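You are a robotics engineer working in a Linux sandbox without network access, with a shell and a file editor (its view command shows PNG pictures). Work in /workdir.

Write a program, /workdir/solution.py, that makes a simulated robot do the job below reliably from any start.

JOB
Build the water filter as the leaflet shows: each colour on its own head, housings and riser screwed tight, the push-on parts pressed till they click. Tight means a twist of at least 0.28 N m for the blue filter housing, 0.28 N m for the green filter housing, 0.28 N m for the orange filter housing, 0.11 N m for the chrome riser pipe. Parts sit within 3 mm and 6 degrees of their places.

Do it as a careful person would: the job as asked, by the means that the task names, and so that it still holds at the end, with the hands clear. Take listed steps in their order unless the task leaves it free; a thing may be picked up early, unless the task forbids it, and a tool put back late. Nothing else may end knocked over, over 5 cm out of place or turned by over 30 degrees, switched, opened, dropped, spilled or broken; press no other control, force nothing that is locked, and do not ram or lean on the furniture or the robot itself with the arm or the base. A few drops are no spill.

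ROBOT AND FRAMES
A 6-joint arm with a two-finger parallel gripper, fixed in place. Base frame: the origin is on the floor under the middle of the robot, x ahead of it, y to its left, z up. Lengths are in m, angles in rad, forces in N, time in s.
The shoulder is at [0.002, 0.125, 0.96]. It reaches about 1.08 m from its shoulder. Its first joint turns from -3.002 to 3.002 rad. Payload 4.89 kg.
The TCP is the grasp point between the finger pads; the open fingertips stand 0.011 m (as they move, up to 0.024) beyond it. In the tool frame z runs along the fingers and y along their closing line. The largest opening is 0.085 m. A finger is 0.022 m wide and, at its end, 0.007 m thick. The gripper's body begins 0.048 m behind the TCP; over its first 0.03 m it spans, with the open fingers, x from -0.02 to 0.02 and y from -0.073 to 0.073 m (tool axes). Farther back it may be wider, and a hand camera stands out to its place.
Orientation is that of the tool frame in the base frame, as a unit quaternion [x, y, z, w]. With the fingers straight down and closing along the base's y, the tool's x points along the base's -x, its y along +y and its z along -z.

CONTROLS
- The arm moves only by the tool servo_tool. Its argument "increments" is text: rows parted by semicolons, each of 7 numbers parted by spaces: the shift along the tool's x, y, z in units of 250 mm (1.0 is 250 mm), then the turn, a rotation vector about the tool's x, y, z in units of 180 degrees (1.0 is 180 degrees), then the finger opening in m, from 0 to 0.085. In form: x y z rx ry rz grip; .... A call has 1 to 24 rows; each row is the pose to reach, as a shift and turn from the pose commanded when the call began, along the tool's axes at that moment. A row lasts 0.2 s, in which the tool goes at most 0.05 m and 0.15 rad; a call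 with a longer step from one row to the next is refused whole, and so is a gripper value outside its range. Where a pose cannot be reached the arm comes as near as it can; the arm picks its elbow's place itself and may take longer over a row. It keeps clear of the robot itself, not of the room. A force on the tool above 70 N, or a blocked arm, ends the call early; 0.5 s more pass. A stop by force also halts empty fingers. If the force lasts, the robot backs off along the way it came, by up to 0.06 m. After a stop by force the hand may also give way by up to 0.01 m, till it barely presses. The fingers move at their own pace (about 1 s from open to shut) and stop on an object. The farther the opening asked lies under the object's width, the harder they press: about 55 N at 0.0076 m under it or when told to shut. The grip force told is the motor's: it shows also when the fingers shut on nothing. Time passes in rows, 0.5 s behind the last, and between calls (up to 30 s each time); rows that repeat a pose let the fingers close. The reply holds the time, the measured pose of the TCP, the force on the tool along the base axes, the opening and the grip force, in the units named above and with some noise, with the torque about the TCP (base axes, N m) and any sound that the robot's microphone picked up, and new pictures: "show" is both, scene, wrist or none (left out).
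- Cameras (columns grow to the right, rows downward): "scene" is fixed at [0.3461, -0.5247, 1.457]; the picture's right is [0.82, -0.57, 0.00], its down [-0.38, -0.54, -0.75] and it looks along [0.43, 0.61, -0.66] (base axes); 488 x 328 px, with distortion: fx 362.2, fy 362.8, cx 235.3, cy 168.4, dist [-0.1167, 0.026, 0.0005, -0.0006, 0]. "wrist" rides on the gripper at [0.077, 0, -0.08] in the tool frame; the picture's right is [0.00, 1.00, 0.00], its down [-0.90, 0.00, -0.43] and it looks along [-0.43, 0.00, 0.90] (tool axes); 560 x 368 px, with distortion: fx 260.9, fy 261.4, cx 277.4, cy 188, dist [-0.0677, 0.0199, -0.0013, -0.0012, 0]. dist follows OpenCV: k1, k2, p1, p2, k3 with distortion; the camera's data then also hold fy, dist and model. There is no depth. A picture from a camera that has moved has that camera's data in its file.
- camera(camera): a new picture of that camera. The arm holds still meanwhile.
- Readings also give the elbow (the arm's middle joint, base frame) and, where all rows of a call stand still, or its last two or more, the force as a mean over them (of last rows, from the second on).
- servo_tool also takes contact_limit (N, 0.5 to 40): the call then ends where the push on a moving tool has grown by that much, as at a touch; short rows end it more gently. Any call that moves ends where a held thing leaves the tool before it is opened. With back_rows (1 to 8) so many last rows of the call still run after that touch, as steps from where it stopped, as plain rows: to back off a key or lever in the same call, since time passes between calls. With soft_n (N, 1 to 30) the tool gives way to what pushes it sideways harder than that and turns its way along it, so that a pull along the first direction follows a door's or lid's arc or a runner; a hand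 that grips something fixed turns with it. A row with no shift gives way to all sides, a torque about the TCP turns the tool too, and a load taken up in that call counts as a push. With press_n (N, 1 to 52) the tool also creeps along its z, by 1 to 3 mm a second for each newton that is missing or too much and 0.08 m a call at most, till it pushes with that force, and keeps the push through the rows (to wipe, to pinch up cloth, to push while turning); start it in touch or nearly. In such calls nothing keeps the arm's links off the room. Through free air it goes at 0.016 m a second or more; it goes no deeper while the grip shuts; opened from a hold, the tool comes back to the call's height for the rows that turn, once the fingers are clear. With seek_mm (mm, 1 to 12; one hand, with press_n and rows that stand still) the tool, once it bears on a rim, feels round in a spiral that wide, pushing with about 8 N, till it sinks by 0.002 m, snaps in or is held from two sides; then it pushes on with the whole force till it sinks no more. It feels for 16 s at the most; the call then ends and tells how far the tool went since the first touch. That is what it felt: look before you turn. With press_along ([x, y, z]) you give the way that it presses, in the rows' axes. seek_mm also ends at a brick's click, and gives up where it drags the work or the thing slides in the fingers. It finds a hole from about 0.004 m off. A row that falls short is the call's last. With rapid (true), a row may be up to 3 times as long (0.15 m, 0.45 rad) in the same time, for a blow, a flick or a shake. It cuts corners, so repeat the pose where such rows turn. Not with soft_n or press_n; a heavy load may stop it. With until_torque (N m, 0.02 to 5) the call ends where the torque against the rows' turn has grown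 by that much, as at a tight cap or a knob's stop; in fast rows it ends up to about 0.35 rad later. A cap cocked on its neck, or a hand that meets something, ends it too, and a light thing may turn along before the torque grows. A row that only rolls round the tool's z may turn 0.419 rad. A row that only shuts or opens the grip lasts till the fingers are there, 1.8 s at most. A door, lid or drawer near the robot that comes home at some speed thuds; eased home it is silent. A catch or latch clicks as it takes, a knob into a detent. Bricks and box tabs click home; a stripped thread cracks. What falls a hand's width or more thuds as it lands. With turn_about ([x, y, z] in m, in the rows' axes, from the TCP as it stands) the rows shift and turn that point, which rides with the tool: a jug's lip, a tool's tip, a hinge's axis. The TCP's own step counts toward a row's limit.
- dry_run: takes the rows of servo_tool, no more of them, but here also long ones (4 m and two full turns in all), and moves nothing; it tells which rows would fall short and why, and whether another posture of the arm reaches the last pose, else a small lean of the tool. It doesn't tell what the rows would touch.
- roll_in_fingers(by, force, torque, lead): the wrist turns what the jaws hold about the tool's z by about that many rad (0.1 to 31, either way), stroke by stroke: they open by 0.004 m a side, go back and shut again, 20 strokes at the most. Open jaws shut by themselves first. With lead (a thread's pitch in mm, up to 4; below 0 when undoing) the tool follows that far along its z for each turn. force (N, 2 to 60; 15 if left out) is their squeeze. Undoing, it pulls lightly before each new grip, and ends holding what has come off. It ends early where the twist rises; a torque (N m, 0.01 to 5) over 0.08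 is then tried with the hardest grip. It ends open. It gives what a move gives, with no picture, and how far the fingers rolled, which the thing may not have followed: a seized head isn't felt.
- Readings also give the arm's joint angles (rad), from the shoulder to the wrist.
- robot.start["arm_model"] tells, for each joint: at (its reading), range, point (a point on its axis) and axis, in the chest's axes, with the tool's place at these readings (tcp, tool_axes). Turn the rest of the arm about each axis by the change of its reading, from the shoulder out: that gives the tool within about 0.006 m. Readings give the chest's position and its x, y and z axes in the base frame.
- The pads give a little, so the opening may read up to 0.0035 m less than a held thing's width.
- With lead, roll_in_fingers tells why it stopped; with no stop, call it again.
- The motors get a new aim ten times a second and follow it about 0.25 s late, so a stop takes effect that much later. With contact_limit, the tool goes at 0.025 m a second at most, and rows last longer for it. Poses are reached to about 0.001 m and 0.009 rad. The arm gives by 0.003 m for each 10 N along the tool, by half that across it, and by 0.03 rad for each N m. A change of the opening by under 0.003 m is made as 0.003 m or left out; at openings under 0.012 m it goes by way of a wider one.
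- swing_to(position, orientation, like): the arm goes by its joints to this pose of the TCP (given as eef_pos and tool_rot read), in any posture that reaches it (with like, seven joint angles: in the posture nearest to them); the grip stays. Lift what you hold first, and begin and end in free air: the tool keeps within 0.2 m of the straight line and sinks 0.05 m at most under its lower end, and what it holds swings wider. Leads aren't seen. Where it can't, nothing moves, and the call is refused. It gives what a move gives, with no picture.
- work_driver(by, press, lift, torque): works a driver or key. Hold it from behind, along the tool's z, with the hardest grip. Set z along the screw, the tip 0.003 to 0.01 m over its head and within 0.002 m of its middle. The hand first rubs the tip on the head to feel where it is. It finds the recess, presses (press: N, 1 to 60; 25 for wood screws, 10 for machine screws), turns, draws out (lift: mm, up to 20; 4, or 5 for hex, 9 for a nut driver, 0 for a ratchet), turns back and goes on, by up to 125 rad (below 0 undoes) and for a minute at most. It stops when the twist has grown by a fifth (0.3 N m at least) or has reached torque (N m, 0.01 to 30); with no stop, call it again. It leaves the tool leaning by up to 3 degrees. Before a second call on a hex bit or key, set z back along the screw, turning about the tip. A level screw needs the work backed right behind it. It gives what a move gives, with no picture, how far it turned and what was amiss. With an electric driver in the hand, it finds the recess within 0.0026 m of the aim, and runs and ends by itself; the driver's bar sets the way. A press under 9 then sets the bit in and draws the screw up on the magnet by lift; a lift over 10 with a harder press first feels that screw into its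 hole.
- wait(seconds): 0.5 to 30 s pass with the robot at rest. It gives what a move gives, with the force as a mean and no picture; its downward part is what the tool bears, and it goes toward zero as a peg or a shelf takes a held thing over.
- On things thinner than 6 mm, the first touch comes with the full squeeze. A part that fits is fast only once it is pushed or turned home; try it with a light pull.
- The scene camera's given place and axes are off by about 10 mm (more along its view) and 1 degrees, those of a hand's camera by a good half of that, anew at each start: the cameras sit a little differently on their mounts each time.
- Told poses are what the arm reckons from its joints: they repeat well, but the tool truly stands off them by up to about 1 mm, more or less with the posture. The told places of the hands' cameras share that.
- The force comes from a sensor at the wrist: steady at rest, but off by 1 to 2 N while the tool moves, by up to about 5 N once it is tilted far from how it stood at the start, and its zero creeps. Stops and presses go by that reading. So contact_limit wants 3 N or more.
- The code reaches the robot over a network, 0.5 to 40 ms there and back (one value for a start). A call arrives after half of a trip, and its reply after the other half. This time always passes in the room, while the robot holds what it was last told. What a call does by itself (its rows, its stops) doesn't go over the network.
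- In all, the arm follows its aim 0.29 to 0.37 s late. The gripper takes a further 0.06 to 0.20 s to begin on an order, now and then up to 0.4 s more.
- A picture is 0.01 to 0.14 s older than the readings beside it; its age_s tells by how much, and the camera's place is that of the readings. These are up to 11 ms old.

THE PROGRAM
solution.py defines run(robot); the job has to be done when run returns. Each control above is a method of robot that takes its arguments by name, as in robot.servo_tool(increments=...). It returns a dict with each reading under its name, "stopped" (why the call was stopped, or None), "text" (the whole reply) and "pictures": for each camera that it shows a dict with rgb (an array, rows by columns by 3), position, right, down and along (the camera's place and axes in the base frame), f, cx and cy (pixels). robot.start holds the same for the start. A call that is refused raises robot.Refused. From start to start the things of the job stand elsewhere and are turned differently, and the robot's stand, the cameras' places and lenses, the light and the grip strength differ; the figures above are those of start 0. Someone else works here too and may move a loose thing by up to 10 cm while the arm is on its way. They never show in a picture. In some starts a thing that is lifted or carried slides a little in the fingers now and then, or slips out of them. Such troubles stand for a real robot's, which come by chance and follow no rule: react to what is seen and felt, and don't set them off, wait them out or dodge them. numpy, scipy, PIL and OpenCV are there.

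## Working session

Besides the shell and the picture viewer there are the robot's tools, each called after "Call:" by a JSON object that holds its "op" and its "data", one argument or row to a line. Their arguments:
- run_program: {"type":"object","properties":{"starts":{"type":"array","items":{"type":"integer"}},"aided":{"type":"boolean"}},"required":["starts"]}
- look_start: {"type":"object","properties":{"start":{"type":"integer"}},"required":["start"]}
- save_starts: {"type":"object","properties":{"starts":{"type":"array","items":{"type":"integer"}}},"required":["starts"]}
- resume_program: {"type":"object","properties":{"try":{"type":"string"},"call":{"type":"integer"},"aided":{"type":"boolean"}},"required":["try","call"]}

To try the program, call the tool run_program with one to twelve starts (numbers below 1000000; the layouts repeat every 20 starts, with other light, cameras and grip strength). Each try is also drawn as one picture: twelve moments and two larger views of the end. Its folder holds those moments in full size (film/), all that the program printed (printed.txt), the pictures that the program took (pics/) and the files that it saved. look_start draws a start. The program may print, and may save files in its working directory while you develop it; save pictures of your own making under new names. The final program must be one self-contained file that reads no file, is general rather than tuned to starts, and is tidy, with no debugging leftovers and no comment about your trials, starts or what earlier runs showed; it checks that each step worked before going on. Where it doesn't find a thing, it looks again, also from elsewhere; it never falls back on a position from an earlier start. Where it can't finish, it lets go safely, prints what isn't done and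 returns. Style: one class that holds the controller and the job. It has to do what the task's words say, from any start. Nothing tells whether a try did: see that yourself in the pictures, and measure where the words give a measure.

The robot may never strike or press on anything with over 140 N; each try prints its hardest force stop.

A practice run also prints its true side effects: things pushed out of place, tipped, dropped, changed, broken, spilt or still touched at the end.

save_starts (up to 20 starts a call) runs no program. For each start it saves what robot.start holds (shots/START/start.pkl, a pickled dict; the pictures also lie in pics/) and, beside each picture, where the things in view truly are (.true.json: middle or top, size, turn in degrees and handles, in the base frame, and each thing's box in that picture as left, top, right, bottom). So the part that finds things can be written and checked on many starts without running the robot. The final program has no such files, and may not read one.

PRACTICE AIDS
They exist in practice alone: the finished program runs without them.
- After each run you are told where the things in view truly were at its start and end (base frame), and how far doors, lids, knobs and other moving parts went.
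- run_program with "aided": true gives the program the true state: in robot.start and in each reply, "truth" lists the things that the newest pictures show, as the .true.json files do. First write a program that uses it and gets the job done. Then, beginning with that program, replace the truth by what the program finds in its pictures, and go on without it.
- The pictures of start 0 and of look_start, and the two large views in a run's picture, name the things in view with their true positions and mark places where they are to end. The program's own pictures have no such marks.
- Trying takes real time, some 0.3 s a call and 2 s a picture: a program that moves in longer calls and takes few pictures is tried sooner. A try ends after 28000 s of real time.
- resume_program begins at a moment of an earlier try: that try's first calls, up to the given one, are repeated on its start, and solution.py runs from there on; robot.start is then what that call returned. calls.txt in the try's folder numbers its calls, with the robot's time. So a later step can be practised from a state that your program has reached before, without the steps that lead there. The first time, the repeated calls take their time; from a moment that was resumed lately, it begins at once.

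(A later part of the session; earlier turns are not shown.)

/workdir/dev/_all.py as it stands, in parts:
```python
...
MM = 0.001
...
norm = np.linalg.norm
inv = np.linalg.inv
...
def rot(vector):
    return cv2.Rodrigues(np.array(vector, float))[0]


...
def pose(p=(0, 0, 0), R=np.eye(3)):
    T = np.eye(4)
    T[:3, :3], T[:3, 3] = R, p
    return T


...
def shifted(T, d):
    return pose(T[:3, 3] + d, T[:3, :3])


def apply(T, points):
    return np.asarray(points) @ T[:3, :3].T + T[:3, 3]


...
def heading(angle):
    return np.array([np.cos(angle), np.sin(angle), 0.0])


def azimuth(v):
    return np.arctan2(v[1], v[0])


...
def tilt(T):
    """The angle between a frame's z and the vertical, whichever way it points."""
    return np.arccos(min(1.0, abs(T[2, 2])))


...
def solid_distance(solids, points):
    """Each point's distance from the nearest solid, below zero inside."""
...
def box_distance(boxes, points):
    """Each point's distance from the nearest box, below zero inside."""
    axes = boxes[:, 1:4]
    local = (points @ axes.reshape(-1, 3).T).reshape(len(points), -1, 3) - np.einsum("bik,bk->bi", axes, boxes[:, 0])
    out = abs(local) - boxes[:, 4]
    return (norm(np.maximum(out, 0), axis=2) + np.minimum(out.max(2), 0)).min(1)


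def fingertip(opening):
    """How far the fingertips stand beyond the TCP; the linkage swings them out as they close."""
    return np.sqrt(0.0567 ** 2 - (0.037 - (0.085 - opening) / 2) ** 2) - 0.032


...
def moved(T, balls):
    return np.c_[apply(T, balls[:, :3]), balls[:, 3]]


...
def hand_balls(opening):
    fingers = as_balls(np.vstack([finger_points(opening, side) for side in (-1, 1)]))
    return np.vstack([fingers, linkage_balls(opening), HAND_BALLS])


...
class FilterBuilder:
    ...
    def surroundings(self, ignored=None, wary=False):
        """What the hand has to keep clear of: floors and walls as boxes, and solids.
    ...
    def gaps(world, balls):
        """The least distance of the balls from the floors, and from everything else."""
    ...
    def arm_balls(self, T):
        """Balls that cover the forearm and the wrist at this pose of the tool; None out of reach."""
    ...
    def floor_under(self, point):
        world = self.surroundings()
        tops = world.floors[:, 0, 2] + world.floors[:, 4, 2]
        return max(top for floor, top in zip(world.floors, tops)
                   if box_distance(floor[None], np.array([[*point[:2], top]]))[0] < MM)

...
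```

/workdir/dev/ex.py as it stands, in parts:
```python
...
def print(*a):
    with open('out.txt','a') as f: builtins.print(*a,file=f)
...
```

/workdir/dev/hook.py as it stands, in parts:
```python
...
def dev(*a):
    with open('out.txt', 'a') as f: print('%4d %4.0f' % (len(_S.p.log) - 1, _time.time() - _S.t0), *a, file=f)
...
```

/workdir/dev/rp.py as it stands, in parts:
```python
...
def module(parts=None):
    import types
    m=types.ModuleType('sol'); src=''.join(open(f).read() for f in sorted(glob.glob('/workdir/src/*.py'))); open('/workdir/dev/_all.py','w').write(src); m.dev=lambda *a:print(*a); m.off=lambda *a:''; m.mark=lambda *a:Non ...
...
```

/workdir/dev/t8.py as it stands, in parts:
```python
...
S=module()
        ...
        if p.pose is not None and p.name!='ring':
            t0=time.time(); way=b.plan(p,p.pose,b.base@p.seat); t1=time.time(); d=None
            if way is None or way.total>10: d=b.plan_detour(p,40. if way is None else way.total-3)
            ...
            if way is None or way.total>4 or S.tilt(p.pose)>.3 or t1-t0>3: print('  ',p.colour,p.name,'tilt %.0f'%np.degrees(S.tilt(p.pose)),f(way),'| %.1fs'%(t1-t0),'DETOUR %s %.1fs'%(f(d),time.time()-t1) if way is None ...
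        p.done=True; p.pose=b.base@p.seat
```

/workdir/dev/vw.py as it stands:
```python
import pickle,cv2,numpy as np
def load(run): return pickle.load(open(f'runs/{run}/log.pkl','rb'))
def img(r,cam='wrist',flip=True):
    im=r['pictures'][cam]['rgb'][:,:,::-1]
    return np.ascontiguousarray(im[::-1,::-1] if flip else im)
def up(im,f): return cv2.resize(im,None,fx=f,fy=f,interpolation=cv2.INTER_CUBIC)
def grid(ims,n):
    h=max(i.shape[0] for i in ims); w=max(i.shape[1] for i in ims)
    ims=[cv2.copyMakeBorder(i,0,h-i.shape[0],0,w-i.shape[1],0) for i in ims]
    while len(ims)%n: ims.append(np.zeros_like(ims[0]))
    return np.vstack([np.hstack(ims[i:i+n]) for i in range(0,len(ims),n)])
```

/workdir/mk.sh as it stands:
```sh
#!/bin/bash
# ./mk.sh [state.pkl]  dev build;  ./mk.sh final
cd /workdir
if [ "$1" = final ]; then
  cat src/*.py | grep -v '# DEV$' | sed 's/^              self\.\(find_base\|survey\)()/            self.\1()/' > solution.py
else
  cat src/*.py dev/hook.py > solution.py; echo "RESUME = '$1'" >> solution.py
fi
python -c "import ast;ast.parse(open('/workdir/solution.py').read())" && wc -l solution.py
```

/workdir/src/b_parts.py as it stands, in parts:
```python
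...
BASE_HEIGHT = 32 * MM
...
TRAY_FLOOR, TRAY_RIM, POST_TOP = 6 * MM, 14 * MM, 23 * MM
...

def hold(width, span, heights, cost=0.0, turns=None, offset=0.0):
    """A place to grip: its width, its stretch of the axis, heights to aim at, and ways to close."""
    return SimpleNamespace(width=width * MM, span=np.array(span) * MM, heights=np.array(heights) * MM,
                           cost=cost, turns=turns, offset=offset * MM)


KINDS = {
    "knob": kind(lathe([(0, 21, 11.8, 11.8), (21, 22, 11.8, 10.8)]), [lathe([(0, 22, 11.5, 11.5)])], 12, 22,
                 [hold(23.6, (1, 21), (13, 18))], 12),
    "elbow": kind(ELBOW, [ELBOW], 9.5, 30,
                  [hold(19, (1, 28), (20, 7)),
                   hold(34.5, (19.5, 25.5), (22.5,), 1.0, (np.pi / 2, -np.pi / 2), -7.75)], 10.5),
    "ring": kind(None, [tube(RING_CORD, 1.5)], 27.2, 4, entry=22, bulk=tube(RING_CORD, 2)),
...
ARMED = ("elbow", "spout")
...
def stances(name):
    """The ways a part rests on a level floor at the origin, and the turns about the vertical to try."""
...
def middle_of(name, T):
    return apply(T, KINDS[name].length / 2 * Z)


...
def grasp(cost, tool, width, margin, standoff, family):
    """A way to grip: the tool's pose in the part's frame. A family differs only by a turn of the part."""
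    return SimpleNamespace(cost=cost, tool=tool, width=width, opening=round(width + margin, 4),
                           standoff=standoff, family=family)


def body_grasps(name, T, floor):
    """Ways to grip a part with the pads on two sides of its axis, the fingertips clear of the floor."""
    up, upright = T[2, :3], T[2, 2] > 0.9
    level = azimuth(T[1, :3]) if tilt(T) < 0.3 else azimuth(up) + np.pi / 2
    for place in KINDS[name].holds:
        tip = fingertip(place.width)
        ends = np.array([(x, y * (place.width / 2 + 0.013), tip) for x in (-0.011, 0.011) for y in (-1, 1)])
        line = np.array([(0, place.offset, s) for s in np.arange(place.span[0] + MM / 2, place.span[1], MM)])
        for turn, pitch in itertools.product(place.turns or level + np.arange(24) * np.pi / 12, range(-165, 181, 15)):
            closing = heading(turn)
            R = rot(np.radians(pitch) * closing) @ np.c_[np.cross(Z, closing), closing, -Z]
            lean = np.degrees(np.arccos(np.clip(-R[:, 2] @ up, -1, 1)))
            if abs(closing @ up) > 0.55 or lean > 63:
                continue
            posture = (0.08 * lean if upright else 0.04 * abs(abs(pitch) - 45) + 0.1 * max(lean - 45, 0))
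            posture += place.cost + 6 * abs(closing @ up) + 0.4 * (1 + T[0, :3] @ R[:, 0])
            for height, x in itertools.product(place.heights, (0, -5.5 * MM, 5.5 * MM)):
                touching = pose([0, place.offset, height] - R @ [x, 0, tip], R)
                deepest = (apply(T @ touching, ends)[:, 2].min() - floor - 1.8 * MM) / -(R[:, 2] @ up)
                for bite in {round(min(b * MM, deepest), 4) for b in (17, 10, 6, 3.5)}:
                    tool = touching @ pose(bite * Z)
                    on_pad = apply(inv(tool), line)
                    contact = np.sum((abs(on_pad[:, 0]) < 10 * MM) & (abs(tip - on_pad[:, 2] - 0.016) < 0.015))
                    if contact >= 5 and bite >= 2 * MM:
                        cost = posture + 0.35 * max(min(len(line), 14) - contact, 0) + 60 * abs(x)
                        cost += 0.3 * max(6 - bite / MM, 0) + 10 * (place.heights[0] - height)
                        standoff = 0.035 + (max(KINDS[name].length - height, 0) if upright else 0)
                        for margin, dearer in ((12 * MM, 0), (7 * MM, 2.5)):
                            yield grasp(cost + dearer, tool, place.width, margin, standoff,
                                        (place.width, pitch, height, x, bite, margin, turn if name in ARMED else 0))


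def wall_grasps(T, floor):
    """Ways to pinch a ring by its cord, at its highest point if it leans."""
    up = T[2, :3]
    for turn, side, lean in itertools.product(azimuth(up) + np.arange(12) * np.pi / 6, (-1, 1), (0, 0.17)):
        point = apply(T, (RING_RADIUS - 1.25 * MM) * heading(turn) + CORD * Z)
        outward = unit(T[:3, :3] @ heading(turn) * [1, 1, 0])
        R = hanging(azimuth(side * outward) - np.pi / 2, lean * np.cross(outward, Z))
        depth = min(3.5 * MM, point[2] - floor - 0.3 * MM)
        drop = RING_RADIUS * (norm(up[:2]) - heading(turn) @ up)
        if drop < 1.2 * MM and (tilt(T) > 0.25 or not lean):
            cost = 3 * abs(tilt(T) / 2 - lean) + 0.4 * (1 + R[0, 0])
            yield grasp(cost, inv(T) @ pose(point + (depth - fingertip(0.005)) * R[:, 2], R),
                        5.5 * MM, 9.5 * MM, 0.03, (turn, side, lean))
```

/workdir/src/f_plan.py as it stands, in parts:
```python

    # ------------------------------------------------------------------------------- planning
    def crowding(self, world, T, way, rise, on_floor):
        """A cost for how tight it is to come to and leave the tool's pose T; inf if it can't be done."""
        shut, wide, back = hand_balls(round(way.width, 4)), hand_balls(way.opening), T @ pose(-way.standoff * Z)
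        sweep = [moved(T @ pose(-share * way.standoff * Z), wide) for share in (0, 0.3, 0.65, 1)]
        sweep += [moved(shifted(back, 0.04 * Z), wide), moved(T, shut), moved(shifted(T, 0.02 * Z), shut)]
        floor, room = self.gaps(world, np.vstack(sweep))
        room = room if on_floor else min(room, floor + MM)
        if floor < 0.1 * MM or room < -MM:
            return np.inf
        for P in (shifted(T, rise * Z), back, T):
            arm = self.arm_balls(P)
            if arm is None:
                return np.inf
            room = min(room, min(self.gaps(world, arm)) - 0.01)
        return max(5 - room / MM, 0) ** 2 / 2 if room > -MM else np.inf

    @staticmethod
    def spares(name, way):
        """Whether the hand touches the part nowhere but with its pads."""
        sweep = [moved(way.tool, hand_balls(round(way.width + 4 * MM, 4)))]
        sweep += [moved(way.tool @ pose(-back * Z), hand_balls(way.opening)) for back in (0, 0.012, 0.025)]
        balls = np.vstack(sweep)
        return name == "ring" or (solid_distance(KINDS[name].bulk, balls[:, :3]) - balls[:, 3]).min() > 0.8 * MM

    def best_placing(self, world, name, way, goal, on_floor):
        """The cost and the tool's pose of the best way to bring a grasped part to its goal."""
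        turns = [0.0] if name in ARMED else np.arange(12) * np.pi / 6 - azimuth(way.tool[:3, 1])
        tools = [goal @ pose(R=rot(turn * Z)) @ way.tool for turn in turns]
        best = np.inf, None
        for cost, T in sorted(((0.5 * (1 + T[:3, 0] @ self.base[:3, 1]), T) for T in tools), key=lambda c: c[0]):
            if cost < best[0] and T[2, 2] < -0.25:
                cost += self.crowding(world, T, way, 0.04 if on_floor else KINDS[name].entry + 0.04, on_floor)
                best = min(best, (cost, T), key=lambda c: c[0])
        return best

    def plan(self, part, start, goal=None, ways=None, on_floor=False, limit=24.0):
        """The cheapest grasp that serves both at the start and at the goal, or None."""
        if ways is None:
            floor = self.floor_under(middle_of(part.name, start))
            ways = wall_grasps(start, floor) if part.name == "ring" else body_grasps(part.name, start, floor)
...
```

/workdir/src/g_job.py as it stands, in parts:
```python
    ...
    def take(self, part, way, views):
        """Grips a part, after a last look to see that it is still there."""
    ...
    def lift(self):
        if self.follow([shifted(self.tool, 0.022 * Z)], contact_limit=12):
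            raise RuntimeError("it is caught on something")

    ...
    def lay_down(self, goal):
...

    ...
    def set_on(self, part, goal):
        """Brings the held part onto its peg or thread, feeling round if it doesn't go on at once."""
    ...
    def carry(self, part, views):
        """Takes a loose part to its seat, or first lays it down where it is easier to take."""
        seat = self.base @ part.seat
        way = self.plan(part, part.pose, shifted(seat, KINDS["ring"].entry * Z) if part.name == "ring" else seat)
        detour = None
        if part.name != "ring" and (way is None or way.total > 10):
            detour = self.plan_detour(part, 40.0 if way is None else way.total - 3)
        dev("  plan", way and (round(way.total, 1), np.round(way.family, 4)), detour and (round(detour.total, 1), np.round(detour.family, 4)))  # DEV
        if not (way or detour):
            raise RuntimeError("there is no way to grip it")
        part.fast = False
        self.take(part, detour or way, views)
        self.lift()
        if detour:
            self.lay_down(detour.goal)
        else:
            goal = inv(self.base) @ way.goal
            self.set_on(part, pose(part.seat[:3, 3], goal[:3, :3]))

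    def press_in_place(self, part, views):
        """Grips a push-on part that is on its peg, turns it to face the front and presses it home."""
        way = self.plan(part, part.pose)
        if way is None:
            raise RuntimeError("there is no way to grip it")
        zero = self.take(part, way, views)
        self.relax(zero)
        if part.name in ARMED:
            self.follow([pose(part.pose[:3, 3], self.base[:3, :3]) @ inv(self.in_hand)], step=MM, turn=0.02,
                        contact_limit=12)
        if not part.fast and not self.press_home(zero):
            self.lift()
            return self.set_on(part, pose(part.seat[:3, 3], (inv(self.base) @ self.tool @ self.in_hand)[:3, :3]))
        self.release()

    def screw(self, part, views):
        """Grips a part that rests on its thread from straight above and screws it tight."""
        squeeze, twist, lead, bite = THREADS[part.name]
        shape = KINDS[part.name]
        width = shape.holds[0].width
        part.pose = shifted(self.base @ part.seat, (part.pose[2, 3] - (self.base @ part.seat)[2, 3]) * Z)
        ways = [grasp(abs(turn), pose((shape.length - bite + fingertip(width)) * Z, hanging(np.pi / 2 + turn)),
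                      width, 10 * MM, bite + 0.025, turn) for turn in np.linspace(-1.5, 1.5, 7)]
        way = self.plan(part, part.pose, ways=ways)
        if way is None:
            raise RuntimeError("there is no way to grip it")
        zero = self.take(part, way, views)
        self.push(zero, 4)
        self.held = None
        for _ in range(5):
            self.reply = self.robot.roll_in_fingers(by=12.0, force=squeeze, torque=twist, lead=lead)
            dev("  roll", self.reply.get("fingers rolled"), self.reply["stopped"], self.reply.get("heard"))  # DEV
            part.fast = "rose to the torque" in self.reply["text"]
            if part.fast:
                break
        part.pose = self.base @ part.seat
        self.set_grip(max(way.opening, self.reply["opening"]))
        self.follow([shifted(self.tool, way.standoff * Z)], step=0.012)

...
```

View /workdir/v/tr.png

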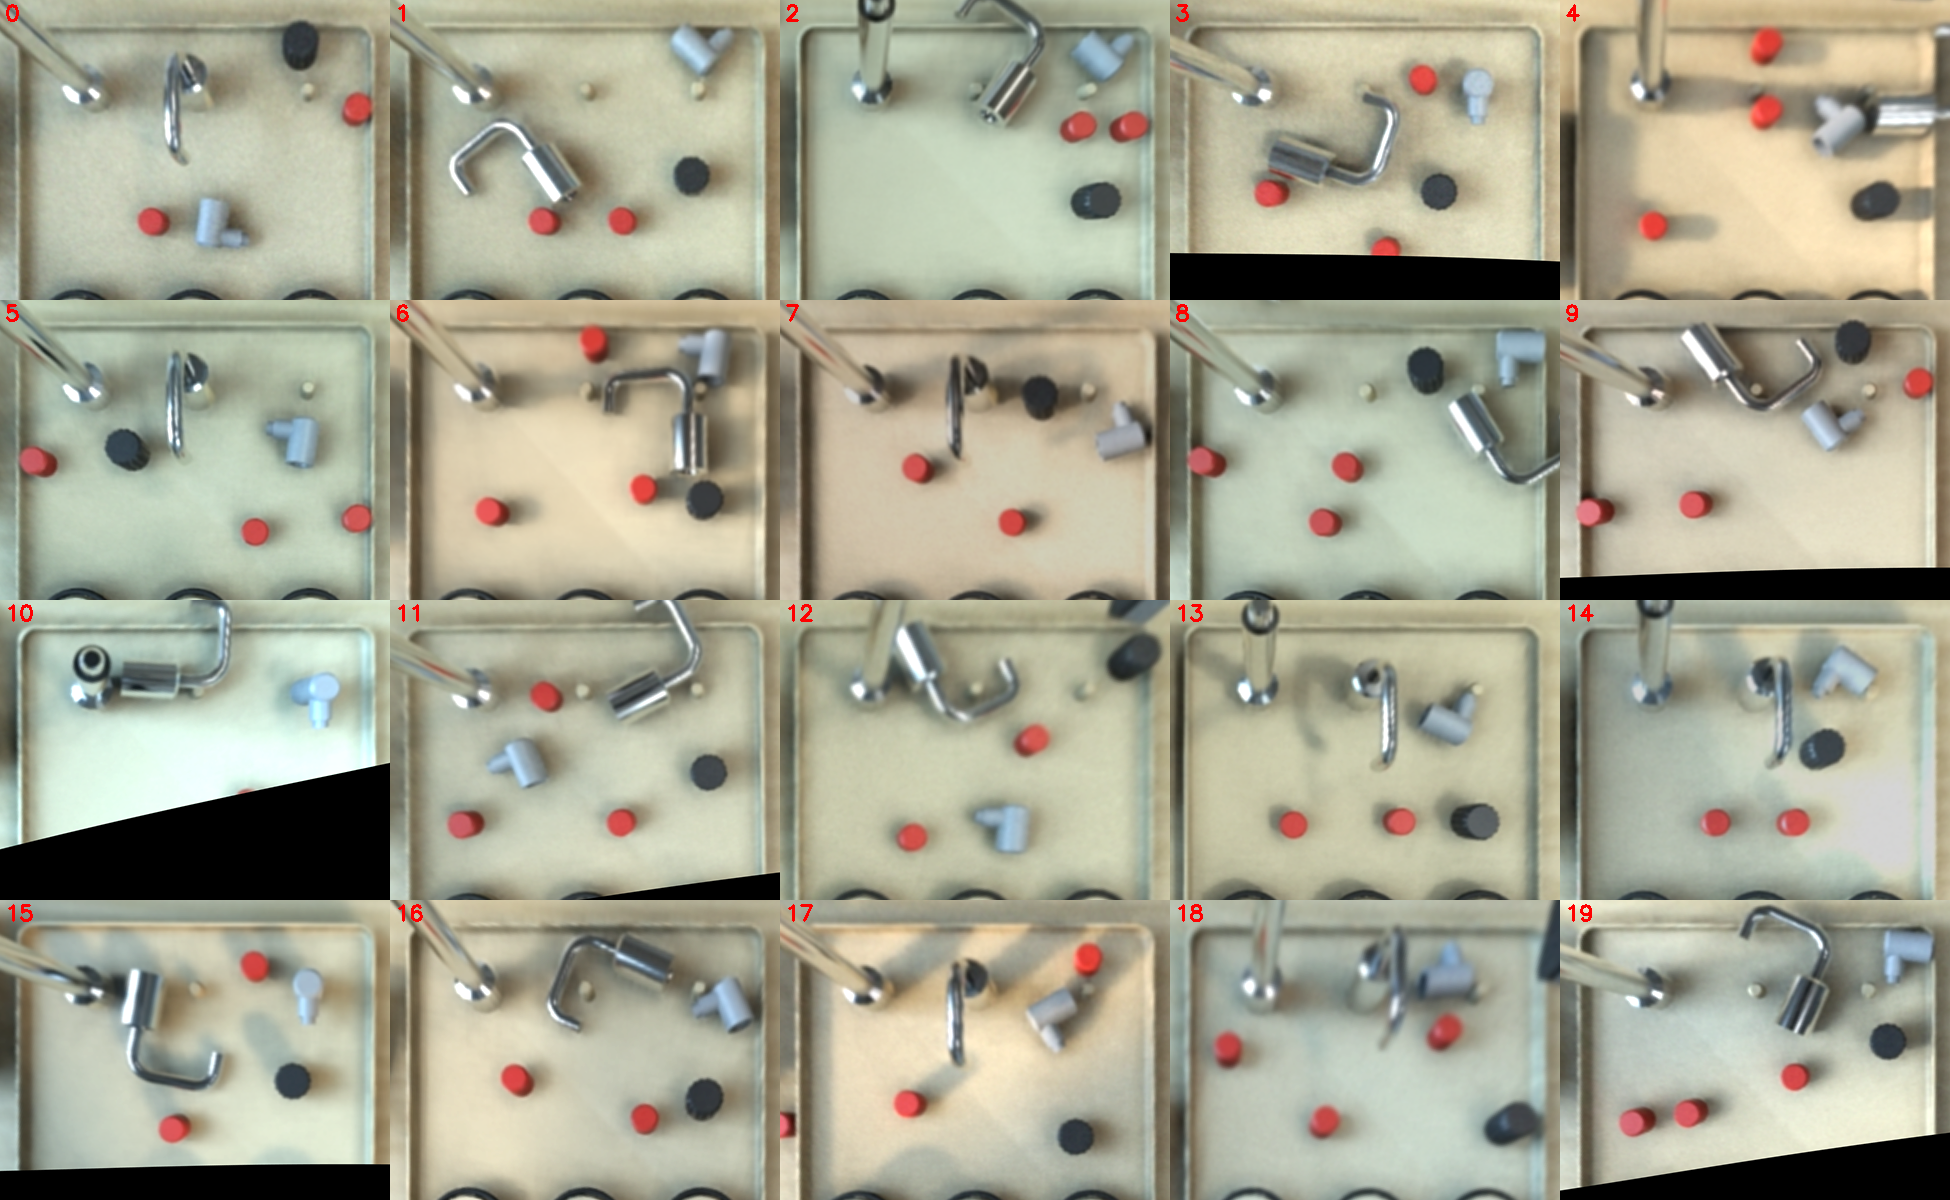

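```bash
cd /workdir && python - <<'E'
b=open('src/b_parts.py').read()
i=b.index("def hold(width"); j=b.index("KINDS = {")
b=b[:i]+'''def hold(width, span, heights, cost=0.0, offset=0.0):
    """A place to grip: its width, its stretch of the axis and heights to aim at, in mm.

    With an offset its middle lies that far along y, and the fingers have to close that way.
    """
    return SimpleNamespace(width=width * MM, span=np.array(span) * MM, heights=np.array(heights) * MM,
                           cost=cost, offset=offset * MM)


'''+b[j:]
b=b.replace('''                  [hold(19, (1, 28), (20, 7)),
                   hold(34.5, (19.5, 25.5), (22.5,), 1.0, (np.pi / 2, -np.pi / 2), -7.75)], 10.5),''','''                  [hold(19, (1, 28), (20, 9, 4)), hold(34.5, (19.5, 25.5), (22.5,), 1.0, -7.75)], 10.5),''')
i=b.index("def body_grasps"); j=b.index("def wall_grasps")
b=b[:i]+'''def body_grasps(name, T, floor):
    """Ways to grip a part with the pads on two sides of its axis, the fingertips clear of the floor."""
    up, upright = T[2, :3], T[2, 2] > 0.9
    level = azimuth(up) + np.pi / 2 if tilt(T) > 0.3 else 0.0 if name in ARMED else azimuth(T[1, :3])
    for place, turn, pitch in itertools.product(KINDS[name].holds, level + np.arange(24) * np.pi / 12,
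                                                range(-165, 181, 15)):
        closing = heading(turn)
        R = rot(np.radians(pitch) * closing) @ np.c_[np.cross(Z, closing), closing, -Z]
        lean = np.degrees(np.arccos(np.clip(-R[:, 2] @ up, -1, 1)))
        if abs(closing @ up) > 0.55 or lean > 63 or (place.offset and abs(closing[1]) < 0.97):
            continue
        posture = 0.08 * lean if upright else 0.04 * abs(abs(pitch) - 45) + 0.1 * max(lean - 45, 0)
        posture += place.cost + 6 * abs(closing @ up) + 0.4 * (1 + T[0, :3] @ R[:, 0])
        tip, centre = fingertip(place.width), closing * closing[1] * place.offset
        ends = np.array([(x, y * (place.width / 2 + 0.012), tip) for x in (-0.011, 0.011) for y in (-1, 1)])
        line = np.outer(np.arange(place.span[0] + MM / 2, place.span[1], MM), Z)
        for height, x in itertools.product(place.heights, (0, -5.5 * MM, 5.5 * MM)):
            touching = pose(centre + height * Z - R @ [x, 0, tip], R)
            deepest = (apply(T @ touching, ends)[:, 2].min() - floor - 1.8 * MM) / np.cos(np.radians(lean))
            across_pad, _, along_pad = ((line - touching[:3, 3]) @ R).T
            standoff = 0.035 + (max(KINDS[name].length - height, 0) if upright else 0)
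            for bite in {round(min(b * MM, deepest), 4) for b in (17, 10, 6, 4, 2.5)}:
                contact = np.sum((abs(across_pad) < 10 * MM) & (abs(tip + bite - along_pad - 0.016) < 0.015))
                if contact < 5 or bite < 1.5 * MM:
                    continue
                cost = posture + 0.35 * max(min(len(line), 14) - contact, 0) + 60 * abs(x)
                cost += 0.1 * max(7 - bite / MM, 0) ** 2 + 30 * abs(place.heights[0] - height)
                for margin, dearer in ((12 * MM, 0), (7 * MM, 2.5)):
                    yield grasp(cost + dearer, shifted(touching, bite * R[:, 2]), place.width, margin, standoff,
                                (place.width, pitch, height, x, bite, margin, turn if name in ARMED else 0))


'''+b[j:]
open('src/b_parts.py','w').write(b)

open('src/f_plan.py','w').write('''
    # ------------------------------------------------------------------------------- planning
    def crowding(self, world, T, way, rise, on_floor, limit):
        """A cost for how tight it is to come to and leave the tool's pose T; inf if it passes the limit."""
        shut, wide, back = hand_balls(round(way.width, 4)), hand_balls(way.opening), T @ pose(-way.standoff * Z)
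        least = max(5 - np.sqrt(2 * max(limit, 0)), -1) * MM
        room = np.inf
        for P, balls in ((T, wide), (T, shut), *((T @ pose(-s * way.standoff * Z), wide) for s in (0.3, 0.65, 1)),
                         (shifted(back, 0.04 * Z), wide), (shifted(T, 0.02 * Z), shut)):
            floor, other = self.gaps(world, moved(P, balls))
            room = min(room, other, np.inf if on_floor else floor + MM)
            if floor < 0.1 * MM or room < least:
                return np.inf
        for P in (shifted(T, rise * Z), back, T):
            arm = self.arm_balls(P)
            room = -np.inf if arm is None else min(room, min(self.gaps(world, arm)) - 0.01)
            if room < least:
                return np.inf
        return max(5 - room / MM, 0) ** 2 / 2

    @staticmethod
    def spares(name, way):
        """Whether the hand touches the part nowhere but with its pads."""
        sweep = [moved(way.tool, hand_balls(round(way.width + 4 * MM, 4)))]
        sweep += [moved(way.tool @ pose(-back * Z), hand_balls(way.opening)) for back in (0, 0.012, 0.025)]
        balls = np.vstack(sweep)
        return name == "ring" or (solid_distance(KINDS[name].bulk, balls[:, :3]) - balls[:, 3]).min() > 0.8 * MM

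    def best_placing(self, world, name, way, goals, on_floor, limit):
        """The cost and the tool's pose of the best way to bring a grasped part to one of the goals."""
        turns = [0.0] if name in ARMED else np.arange(12) * np.pi / 6 - azimuth(way.tool[:3, 1])
        tools = [goal @ pose(R=rot(turn * Z)) @ way.tool for goal in goals for turn in turns]
        facing = [0.5 * (1 + T[:3, 0] @ self.base[:3, 1]) for T in tools]
        rise, best = 0.04 + (0 if on_floor else KINDS[name].entry), (np.inf, None)
        for k in np.argsort(facing):
            if facing[k] < limit and tools[k][2, 2] < -0.25:
                cost = facing[k] + self.crowding(world, tools[k], way, rise, on_floor, limit - facing[k])
                if cost < limit:
                    limit, best = cost, (cost, tools[k])
        return best

    def plan(self, part, start, ways, goals=None, on_floor=False, limit=30.0):
        """The cheapest of these grasps that serves both at the start and at one of the goals, or None."""
        world, placings, best, patience = self.surroundings(part), {}, None, 400
        for way in sorted(ways, key=lambda w: w.cost):
            if way.cost >= limit or patience < 0:
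                break
            if way.cost + placings.get(way.family, (0,))[0] >= limit:
                continue
            patience -= best is not None
            cost = way.cost + self.crowding(world, start @ way.tool, way, 0.03, True, limit - way.cost)
            if cost >= limit or not self.spares(part.name, way):
                continue
            if way.family not in placings:
                placings[way.family] = (0.0, start @ way.tool) if goals is None else self.best_placing(
                    world, part.name, way, goals, on_floor, limit - way.cost)
            more, tool = placings[way.family]
            if cost + more < limit:
                limit = cost + more
                best = SimpleNamespace(**vars(way), total=limit, goal=tool @ inv(way.tool), on_floor=on_floor)
        return best

    def grasps(self, part, T):
        floor = self.floor_under(middle_of(part.name, T))
        return list(wall_grasps(T, floor) if part.name == "ring" else body_grasps(part.name, T, floor))

    def free_spot(self, part):
        """The roomiest place to lay a part down: in a tray, or before the base."""
        spots = [apply(self.base, [x, -0.115, -BASE_HEIGHT]) for x in (-0.08, 0, 0.08)]
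        spots += [apply(T, [x, y, TRAY_FLOOR]) for T in self.trays.values()
                  for x in np.linspace(-0.06, 0.06, 7) for y in np.linspace(-0.04, 0.04, 5)]
        world, spots = self.surroundings(part), np.array(spots)
        above = spots + 5 * MM * Z
        room = np.minimum(solid_distance(world.solids, above),
                          box_distance(np.vstack([world.walls, world.floors[1:2]]), above))
        return spots[np.argmax(np.minimum(room, 0.07) - 0.03 * norm(spots - part.pose[:3, 3], axis=1))]

    def plan_move(self, part):
        """The best next move for a loose part: to its seat, onto its foot, or to where it is easier to take."""
        name, ways = part.name, self.grasps(part, part.pose)
        seat = shifted(self.base @ part.seat, KINDS[name].entry * Z * (name == "ring"))
        best = self.plan(part, part.pose, righting(ways), [seat])
        if name == "ring" or (best and best.total < 9):
            return best
        spot, limit = self.free_spot(part) + 0.5 * MM * Z, best.total - 4 if best else 30.0
        towards = [pose(spot, rot((azimuth(-spot) + turn) * Z)) for turn in (0, 0.8, -0.8, 1.6, -1.6, 2.4, -2.4, 3.1)]
        upright = part.pose[2, 2] > 0.9
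        if name not in ("spout", "riser") and not (upright and norm(spot - part.pose[:3, 3]) < 0.02):
            standing = self.plan(part, part.pose, righting(ways), towards if name in ARMED else towards[:1], True, limit)
            best, limit = (standing, standing.total - 4) if standing else (best, limit)
        if upright or limit < 6:
            return best
        rest = max((stance for stance, _ in stances(name)[1:]), key=lambda s: s[2, :3] @ part.pose[2, :3])
        for laid in (T @ rest for T in towards[:5]):
            if self.plan(part, laid, righting(self.grasps(part, laid)), [seat] if name == "spout" else None, limit=6):
                best = self.plan(part, part.pose, ways, [laid], True, limit) or best
                if best and best.on_floor:
                    break
        return best
''')
b=open('src/b_parts.py').read()
b+='''

def righting(ways):
    """Those grasps that come from above once the part is upright."""
    return [way for way in ways if way.tool[2, 2] < -0.25]
'''
open('src/b_parts.py','w').write(b)
g=open('src/g_job.py').read()
i=g.index("        seat = self.base @ part.seat\n        way = self.plan(part, part.pose, shifted"); j=g.index("    def press_in_place")
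g=g[:i]+'''        way = self.plan_move(part)
        dev("  plan", way and (round(way.total, 1), np.round(way.family, 4), way.on_floor))  # DEV
        if way is None:
            raise RuntimeError("there is no way to grip it")
        part.fast = False
        self.take(part, way, views)
        self.lift()
        if way.on_floor:
            self.lay_down(way.goal)
        else:
            self.set_on(part, pose(part.seat[:3, 3], (inv(self.base) @ way.goal)[:3, :3]))

'''+g[j:]
g=g.replace("way = self.plan(part, part.pose)\n","way = self.plan(part, part.pose, righting(self.grasps(part, part.pose)))\n").replace("self.plan(part, part.pose, ways=ways)","self.plan(part, part.pose, ways)")
open('src/g_job.py','w').write(g)
t=open('dev/t8.py').read()
i=t.index("            t0=time.time(); way"); j=t.index("        p.done=True")
t=t[:i]+'''            t0=time.time(); way=b.plan_move(p); t1=time.time()
            f=lambda w:w and '%.1f w%.0f pitch %d h%.0f x%.0f bite %.1f m%.0f'%(w.total,w.family[0]*1e3,w.family[1],*(1e3*np.array(w.family[2:6])))+(' FLOOR tilt %.0f'%np.degrees(S.tilt(w.goal)) if w.on_floor else '')
            if way is None or way.total>5 or S.tilt(p.pose)>.3 or t1-t0>4: print('  ',p.colour,p.name,'tilt %.0f'%np.degrees(S.tilt(p.pose)),f(way),'| %.1fs'%(t1-t0),flush=True)
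'''+t[j:]
open('dev/t8.py','w').write(t)
E
export OMP_NUM_THREADS=1 OPENBLAS_NUM_THREADS=1; (timeout 550 python dev/t8.py 0 1 2 3 4 5 6 7 8 9 > v/a.txt 2>&1 &) ; timeout 550 python dev/t8.py 10 11 12 13 14 15 16 17 18 19 > v/b.txt 2>&1; sleep 20; cat v/a.txt v/b.txt
```

```text
start 0
   grey elbow tilt 88 3.4 w34 pitch 45 h22 x6 bite 4.0 m12 | 0.7s
   blue cartridge tilt 89 3.1 w35 pitch 75 h66 x6 bite 4.0 m12 | 0.7s
start 1
   grey elbow tilt 0 11.5 w19 pitch -30 h20 x6 bite 2.5 m12 FLOOR tilt 0 | 3.0s
   blue cartridge tilt 89 0.5 w35 pitch 45 h66 x0 bite 10.0 m12 | 0.1s
   chrome spout tilt 88 1.6 w25 pitch -60 h24 x0 bite 5.2 m12 | 0.3s
start 2
   grey elbow tilt 89 22.1 w19 pitch 75 h4 x6 bite 4.0 m12 FLOOR tilt 90 | 3.7s
   blue cartridge tilt 90 0.5 w35 pitch 45 h66 x0 bite 11.6 m12 | 0.2s
   red cap tilt 0 None | 8.1s
   chrome spout tilt 89 3.1 w25 pitch -60 h24 x6 bite 3.4 m12 | 0.4s
start 3
   blue cartridge tilt 90 4.3 w35 pitch -90 h45 x0 bite 4.0 m12 FLOOR tilt 90 | 3.3s
   chrome spout tilt 90 1.2 w25 pitch 45 h24 x6 bite 9.3 m12 | 0.2s
start 4
   grey elbow tilt 86 3.4 w19 pitch -75 h9 x-6 bite 5.6 m12 FLOOR tilt 90 | 11.0s
   blue cartridge tilt 88 2.4 w35 pitch 75 h45 x0 bite 13.1 m12 | 0.4s
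   chrome spout tilt 84 1.7 w25 pitch 45 h24 x6 bite 6.0 m12 | 0.2s
start 5
   grey elbow tilt 89 4.4 w19 pitch 90 h4 x0 bite 4.0 m12 FLOOR tilt 90 | 7.5s
   blue cartridge tilt 90 0.7 w35 pitch 45 h66 x0 bite 10.0 m12 | 0.3s
   green housing tilt 90 4.2 w54 pitch -75 h97 x0 bite 4.0 m12 | 1.2s
   red cap tilt 0 6.3 w18 pitch 0 h13 x6 bite 10.0 m12 | 1.0s
start 6
   grey elbow tilt 89 6.1 w34 pitch 135 h22 x-6 bite 6.0 m12 FLOOR tilt 90 | 4.4s
   blue cartridge tilt 89 0.5 w35 pitch 45 h66 x0 bite 6.0 m12 | 0.2s
   red cap tilt 0 5.4 w18 pitch -30 h13 x6 bite 6.0 m12 FLOOR tilt 0 | 2.4s
   chrome spout tilt 88 1.5 w25 pitch -60 h24 x-6 bite 7.6 m12 | 0.2s
start 7
   grey elbow tilt 90 3.3 w19 pitch 90 h4 x0 bite 6.0 m12 FLOOR tilt 90 | 7.1s
   blue cartridge tilt 90 0.4 w35 pitch 45 h66 x0 bite 11.5 m12 | 0.1s
start 8
   grey elbow tilt 84 22.0 w34 pitch 75 h22 x6 bite 4.4 m7 FLOOR tilt 0 | 3.0s
   blue cartridge tilt 90 2.9 w35 pitch -45 h66 x-6 bite 7.5 m12 | 0.5s
   green housing tilt 90 0.5 w54 pitch -45 h97 x0 bite 17.0 m12 | 0.2s
start 10
   blue cartridge tilt 90 4.0 w35 pitch 75 h45 x6 bite 4.0 m12 | 0.9s
   chrome spout tilt 89 1.2 w25 pitch -45 h24 x0 bite 5.3 m12 | 0.2s
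start 11
   grey elbow tilt 89 7.6 w34 pitch 120 h22 x-6 bite 2.5 m12 FLOOR tilt 90 | 6.0s
   blue cartridge tilt 90 0.3 w35 pitch 45 h66 x0 bite 10.0 m12 | 0.1s
   chrome spout tilt 88 1.3 w25 pitch -60 h24 x0 bite 6.8 m12 | 0.3s
start 12
   black knob tilt 84 18.8 w24 pitch 90 h13 x-6 bite 2.5 m12 FLOOR tilt 90 | 1.8s
   grey elbow tilt 90 4.1 w34 pitch 60 h22 x0 bite 3.5 m12 | 2.3s
   blue cartridge tilt 90 0.5 w35 pitch 45 h66 x0 bite 11.1 m12 | 0.2s
   chrome spout tilt 89 5.2 w25 pitch 75 h24 x0 bite 1.8 m12 | 0.1s
start 13
   grey elbow tilt 89 3.0 w19 pitch 90 h4 x0 bite 6.0 m12 FLOOR tilt 90 | 8.1s
start 14
   grey elbow tilt 90 6.2 w34 pitch 90 h22 x6 bite 4.0 m12 FLOOR tilt 90 | 4.0s
   blue cartridge tilt 90 0.5 w35 pitch 45 h66 x0 bite 10.0 m12 | 0.1s
start 15
   blue cartridge tilt 90 2.2 w35 pitch -60 h45 x-6 bite 6.0 m12 | 0.4s
   green housing tilt 90 0.7 w54 pitch -45 h97 x0 bite 17.0 m12 | 0.4s
   chrome spout tilt 88 1.6 w25 pitch 60 h24 x6 bite 6.0 m12 | 0.2s
start 16
   grey elbow tilt 89 12.6 w34 pitch 75 h22 x-6 bite 1.8 m12 FLOOR tilt 90 | 3.6s
   blue cartridge tilt 90 0.5 w35 pitch 45 h66 x0 bite 11.1 m12 | 0.2s
   chrome spout tilt 88 5.4 w25 pitch -75 h12 x-6 bite 6.0 m12 | 0.5s
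start 17
   grey elbow tilt 89 10.0 w34 pitch 75 h22 x6 bite 6.7 m7 FLOOR tilt 0 | 6.0s
   blue cartridge tilt 89 0.6 w35 pitch -45 h66 x0 bite 10.0 m12 | 0.2s
start 18
   grey elbow tilt 85 None | 6.9s
start 19
   grey elbow tilt 82 20.1 w19 pitch 90 h9 x6 bite 2.5 m12 FLOOR tilt 90 | 3.5s
   blue cartridge tilt 89 0.4 w35 pitch 45 h66 x0 bite 10.6 m12 | 0.1s
   chrome spout tilt 86 1.8 w25 pitch -60 h24 x-6 bite 5.5 m12 | 0.1s
```

```bash
cd /workdir && tail -8 v/a.txt && ./mk.sh && python - <<'E'
import pickle,numpy as np,sys
sys.path.insert(0,'dev')
from rp import *
S=module()
for s in (2,12,18):
    trays,poses=pickle.load(open(f'dev/sv/f{s}.pkl','rb')); T=S.inv(trays['fittings'])
    print(s,[(None if P is None else ((1000*(T@P)[:3,3]).round(),round(P[2,2],2))) for P in poses[6:9]+poses[12:]])
E
```

```text
   chrome spout tilt 89 1.4 w25 pitch 60 h24 x0 bite 5.8 m12 | 0.2s
start 9
   black knob tilt 0 5.9 w24 pitch 0 h18 x0 bite 6.0 m12 FLOOR tilt 0 | 2.3s
   grey elbow tilt 89 3.4 w19 pitch 90 h4 x0 bite 5.1 m12 FLOOR tilt 90 | 3.4s
   blue cartridge tilt 89 0.5 w35 pitch -45 h66 x0 bite 11.0 m12 | 0.2s
   green housing tilt 89 0.7 w54 pitch 45 h97 x0 bite 17.0 m12 | 0.4s
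   red cap tilt 0 6.6 w18 pitch 0 h13 x6 bite 6.0 m12 | 1.0s
   chrome spout tilt 88 1.6 w25 pitch 60 h24 x6 bite 6.0 m12 | 0.2s
1695 solution.py
2 [(array([103.,  56.,   5.]), np.float64(1.0)), (array([69., 55.,  5.]), np.float64(1.0)), (array([-152.,  138.,   -2.]), np.float64(1.0)), (array([79.,  5.,  5.]), np.float64(1.0)), (array([-69.,  80.,   7.]), np.float64(1.0)), (array([ 7., 62., 19.]), np.float64(0.01)), (array([ 69., 111.,  14.]), np.float64(-0.01))]
12 [(array([-42., -19.,   6.]), np.float64(1.0)), (array([38., 46.,  5.]), np.float64(1.0)), (array([-181.,  -95.,   -1.]), np.float64(1.0)), (array([94., 99., 14.]), np.float64(0.1)), (array([-70.,  80.,   7.]), np.float64(1.0)), (array([-45., 120.,  13.]), np.float64(-0.01)), (array([ 25., -29.,  16.]), np.float64(0.01))]
18 [(array([-27.,  -9.,   6.]), np.float64(1.0)), (array([-92.,  39.,   7.]), np.float64(1.0)), (array([53., 51.,  6.]), np.float64(1.0)), (array([ 95., -11.,   5.]), np.float64(1.0)), (array([-69.,  79.,   8.]), np.float64(1.0)), None, (array([-151.,  225.,   13.]), np.float64(-0.09))]
```

Call:
{"op": "run_program", "data": {
  "starts": [3],
  "aided": true
}}

```text
start 3: the program ran to its end; ended at 1969 s after 1218 calls; force stops 0; side effects: none; picture: runs/026_start3/film.png
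truly, at the start (base frame, m): water filter base middle [0.819, 0.208, 0.759], turned -87.0 degrees; black sealing ring middle [0.668, -0.045, 0.75], turned -84.0 degrees; black sealing ring middle [0.675, -0.12, 0.75], turned -84.0 degrees; black sealing ring middle [0.683, -0.196, 0.75], turned -84.0 degrees; sediment cartridge middle [0.748, 0.442, 0.754], turned -76.0 degrees; blue filter housing middle [0.795, 0.55, 0.793], turned -80.0 degrees; red vent cap middle [0.76, -0.05, 0.744], turned 66.0 degrees; carbon cartridge middle [0.68, 0.607, 0.775], turned -80.0 degrees; green filter housing middle [0.809, 0.473, 0.793], turned -80.0 degrees; red vent cap middle [0.728, -0.129, 0.744], turned 11.0 degrees; mineral cartridge middle [0.693, 0.533, 0.775], turned -80.0 degrees; orange filter housing middle [0.782, 0.628, 0.793], turned -80.0 degrees; red vent cap middle [0.844, -0.143, 0.744], turned -110.0 degrees; chrome riser pipe middle [0.828, -0.035, 0.801], turned -84.0 degrees; chrome swivel spout middle [0.801, -0.094, 0.749], turned 168.0 degrees; grey inlet elbow middle [0.834, -0.18, 0.751], turned -84.0 degrees
truly, at the end (base frame, m): water filter base middle [0.818, 0.208, 0.759], turned -86.0 degrees; black sealing ring middle [0.833, 0.218, 0.765], turned 7.0 degrees; black sealing ring middle [0.828, 0.301, 0.764], turned -171.0 degrees; black sealing ring middle [0.838, 0.135, 0.765], turned -170.0 degrees; sediment cartridge middle [0.828, 0.301, 0.817], turned -43.0 degrees; blue filter housing middle [0.828, 0.301, 0.828], turned -76.0 degrees; red vent cap middle [0.76, -0.05, 0.744], turned 66.0 degrees; carbon cartridge middle [0.833, 0.218, 0.816], turned -77.0 degrees; green filter housing middle [0.809, 0.473, 0.793], turned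 -80.0 degrees; red vent cap middle [0.728, -0.129, 0.744], turned 11.0 degrees; mineral cartridge middle [0.839, 0.135, 0.816], turned -77.0 degrees; orange filter housing middle [0.782, 0.628, 0.793], turned -80.0 degrees; red vent cap middle [0.844, -0.143, 0.744], turned -110.0 degrees; chrome riser pipe middle [0.823, 0.076, 0.827], turned -71.0 degrees; chrome swivel spout middle [0.801, -0.094, 0.749], turned 175.0 degrees; grey inlet elbow middle [0.768, 0.338, 0.777], turned -87.0 degrees
black knob: it is no longer where it was; trying again
blue cartridge: it does not go onto its seat; trying again
stopping: the blue housing is nowhere to be seen
not done: blue housing, green housing, orange housing, red cap, red cap, red cap, chrome spout
```

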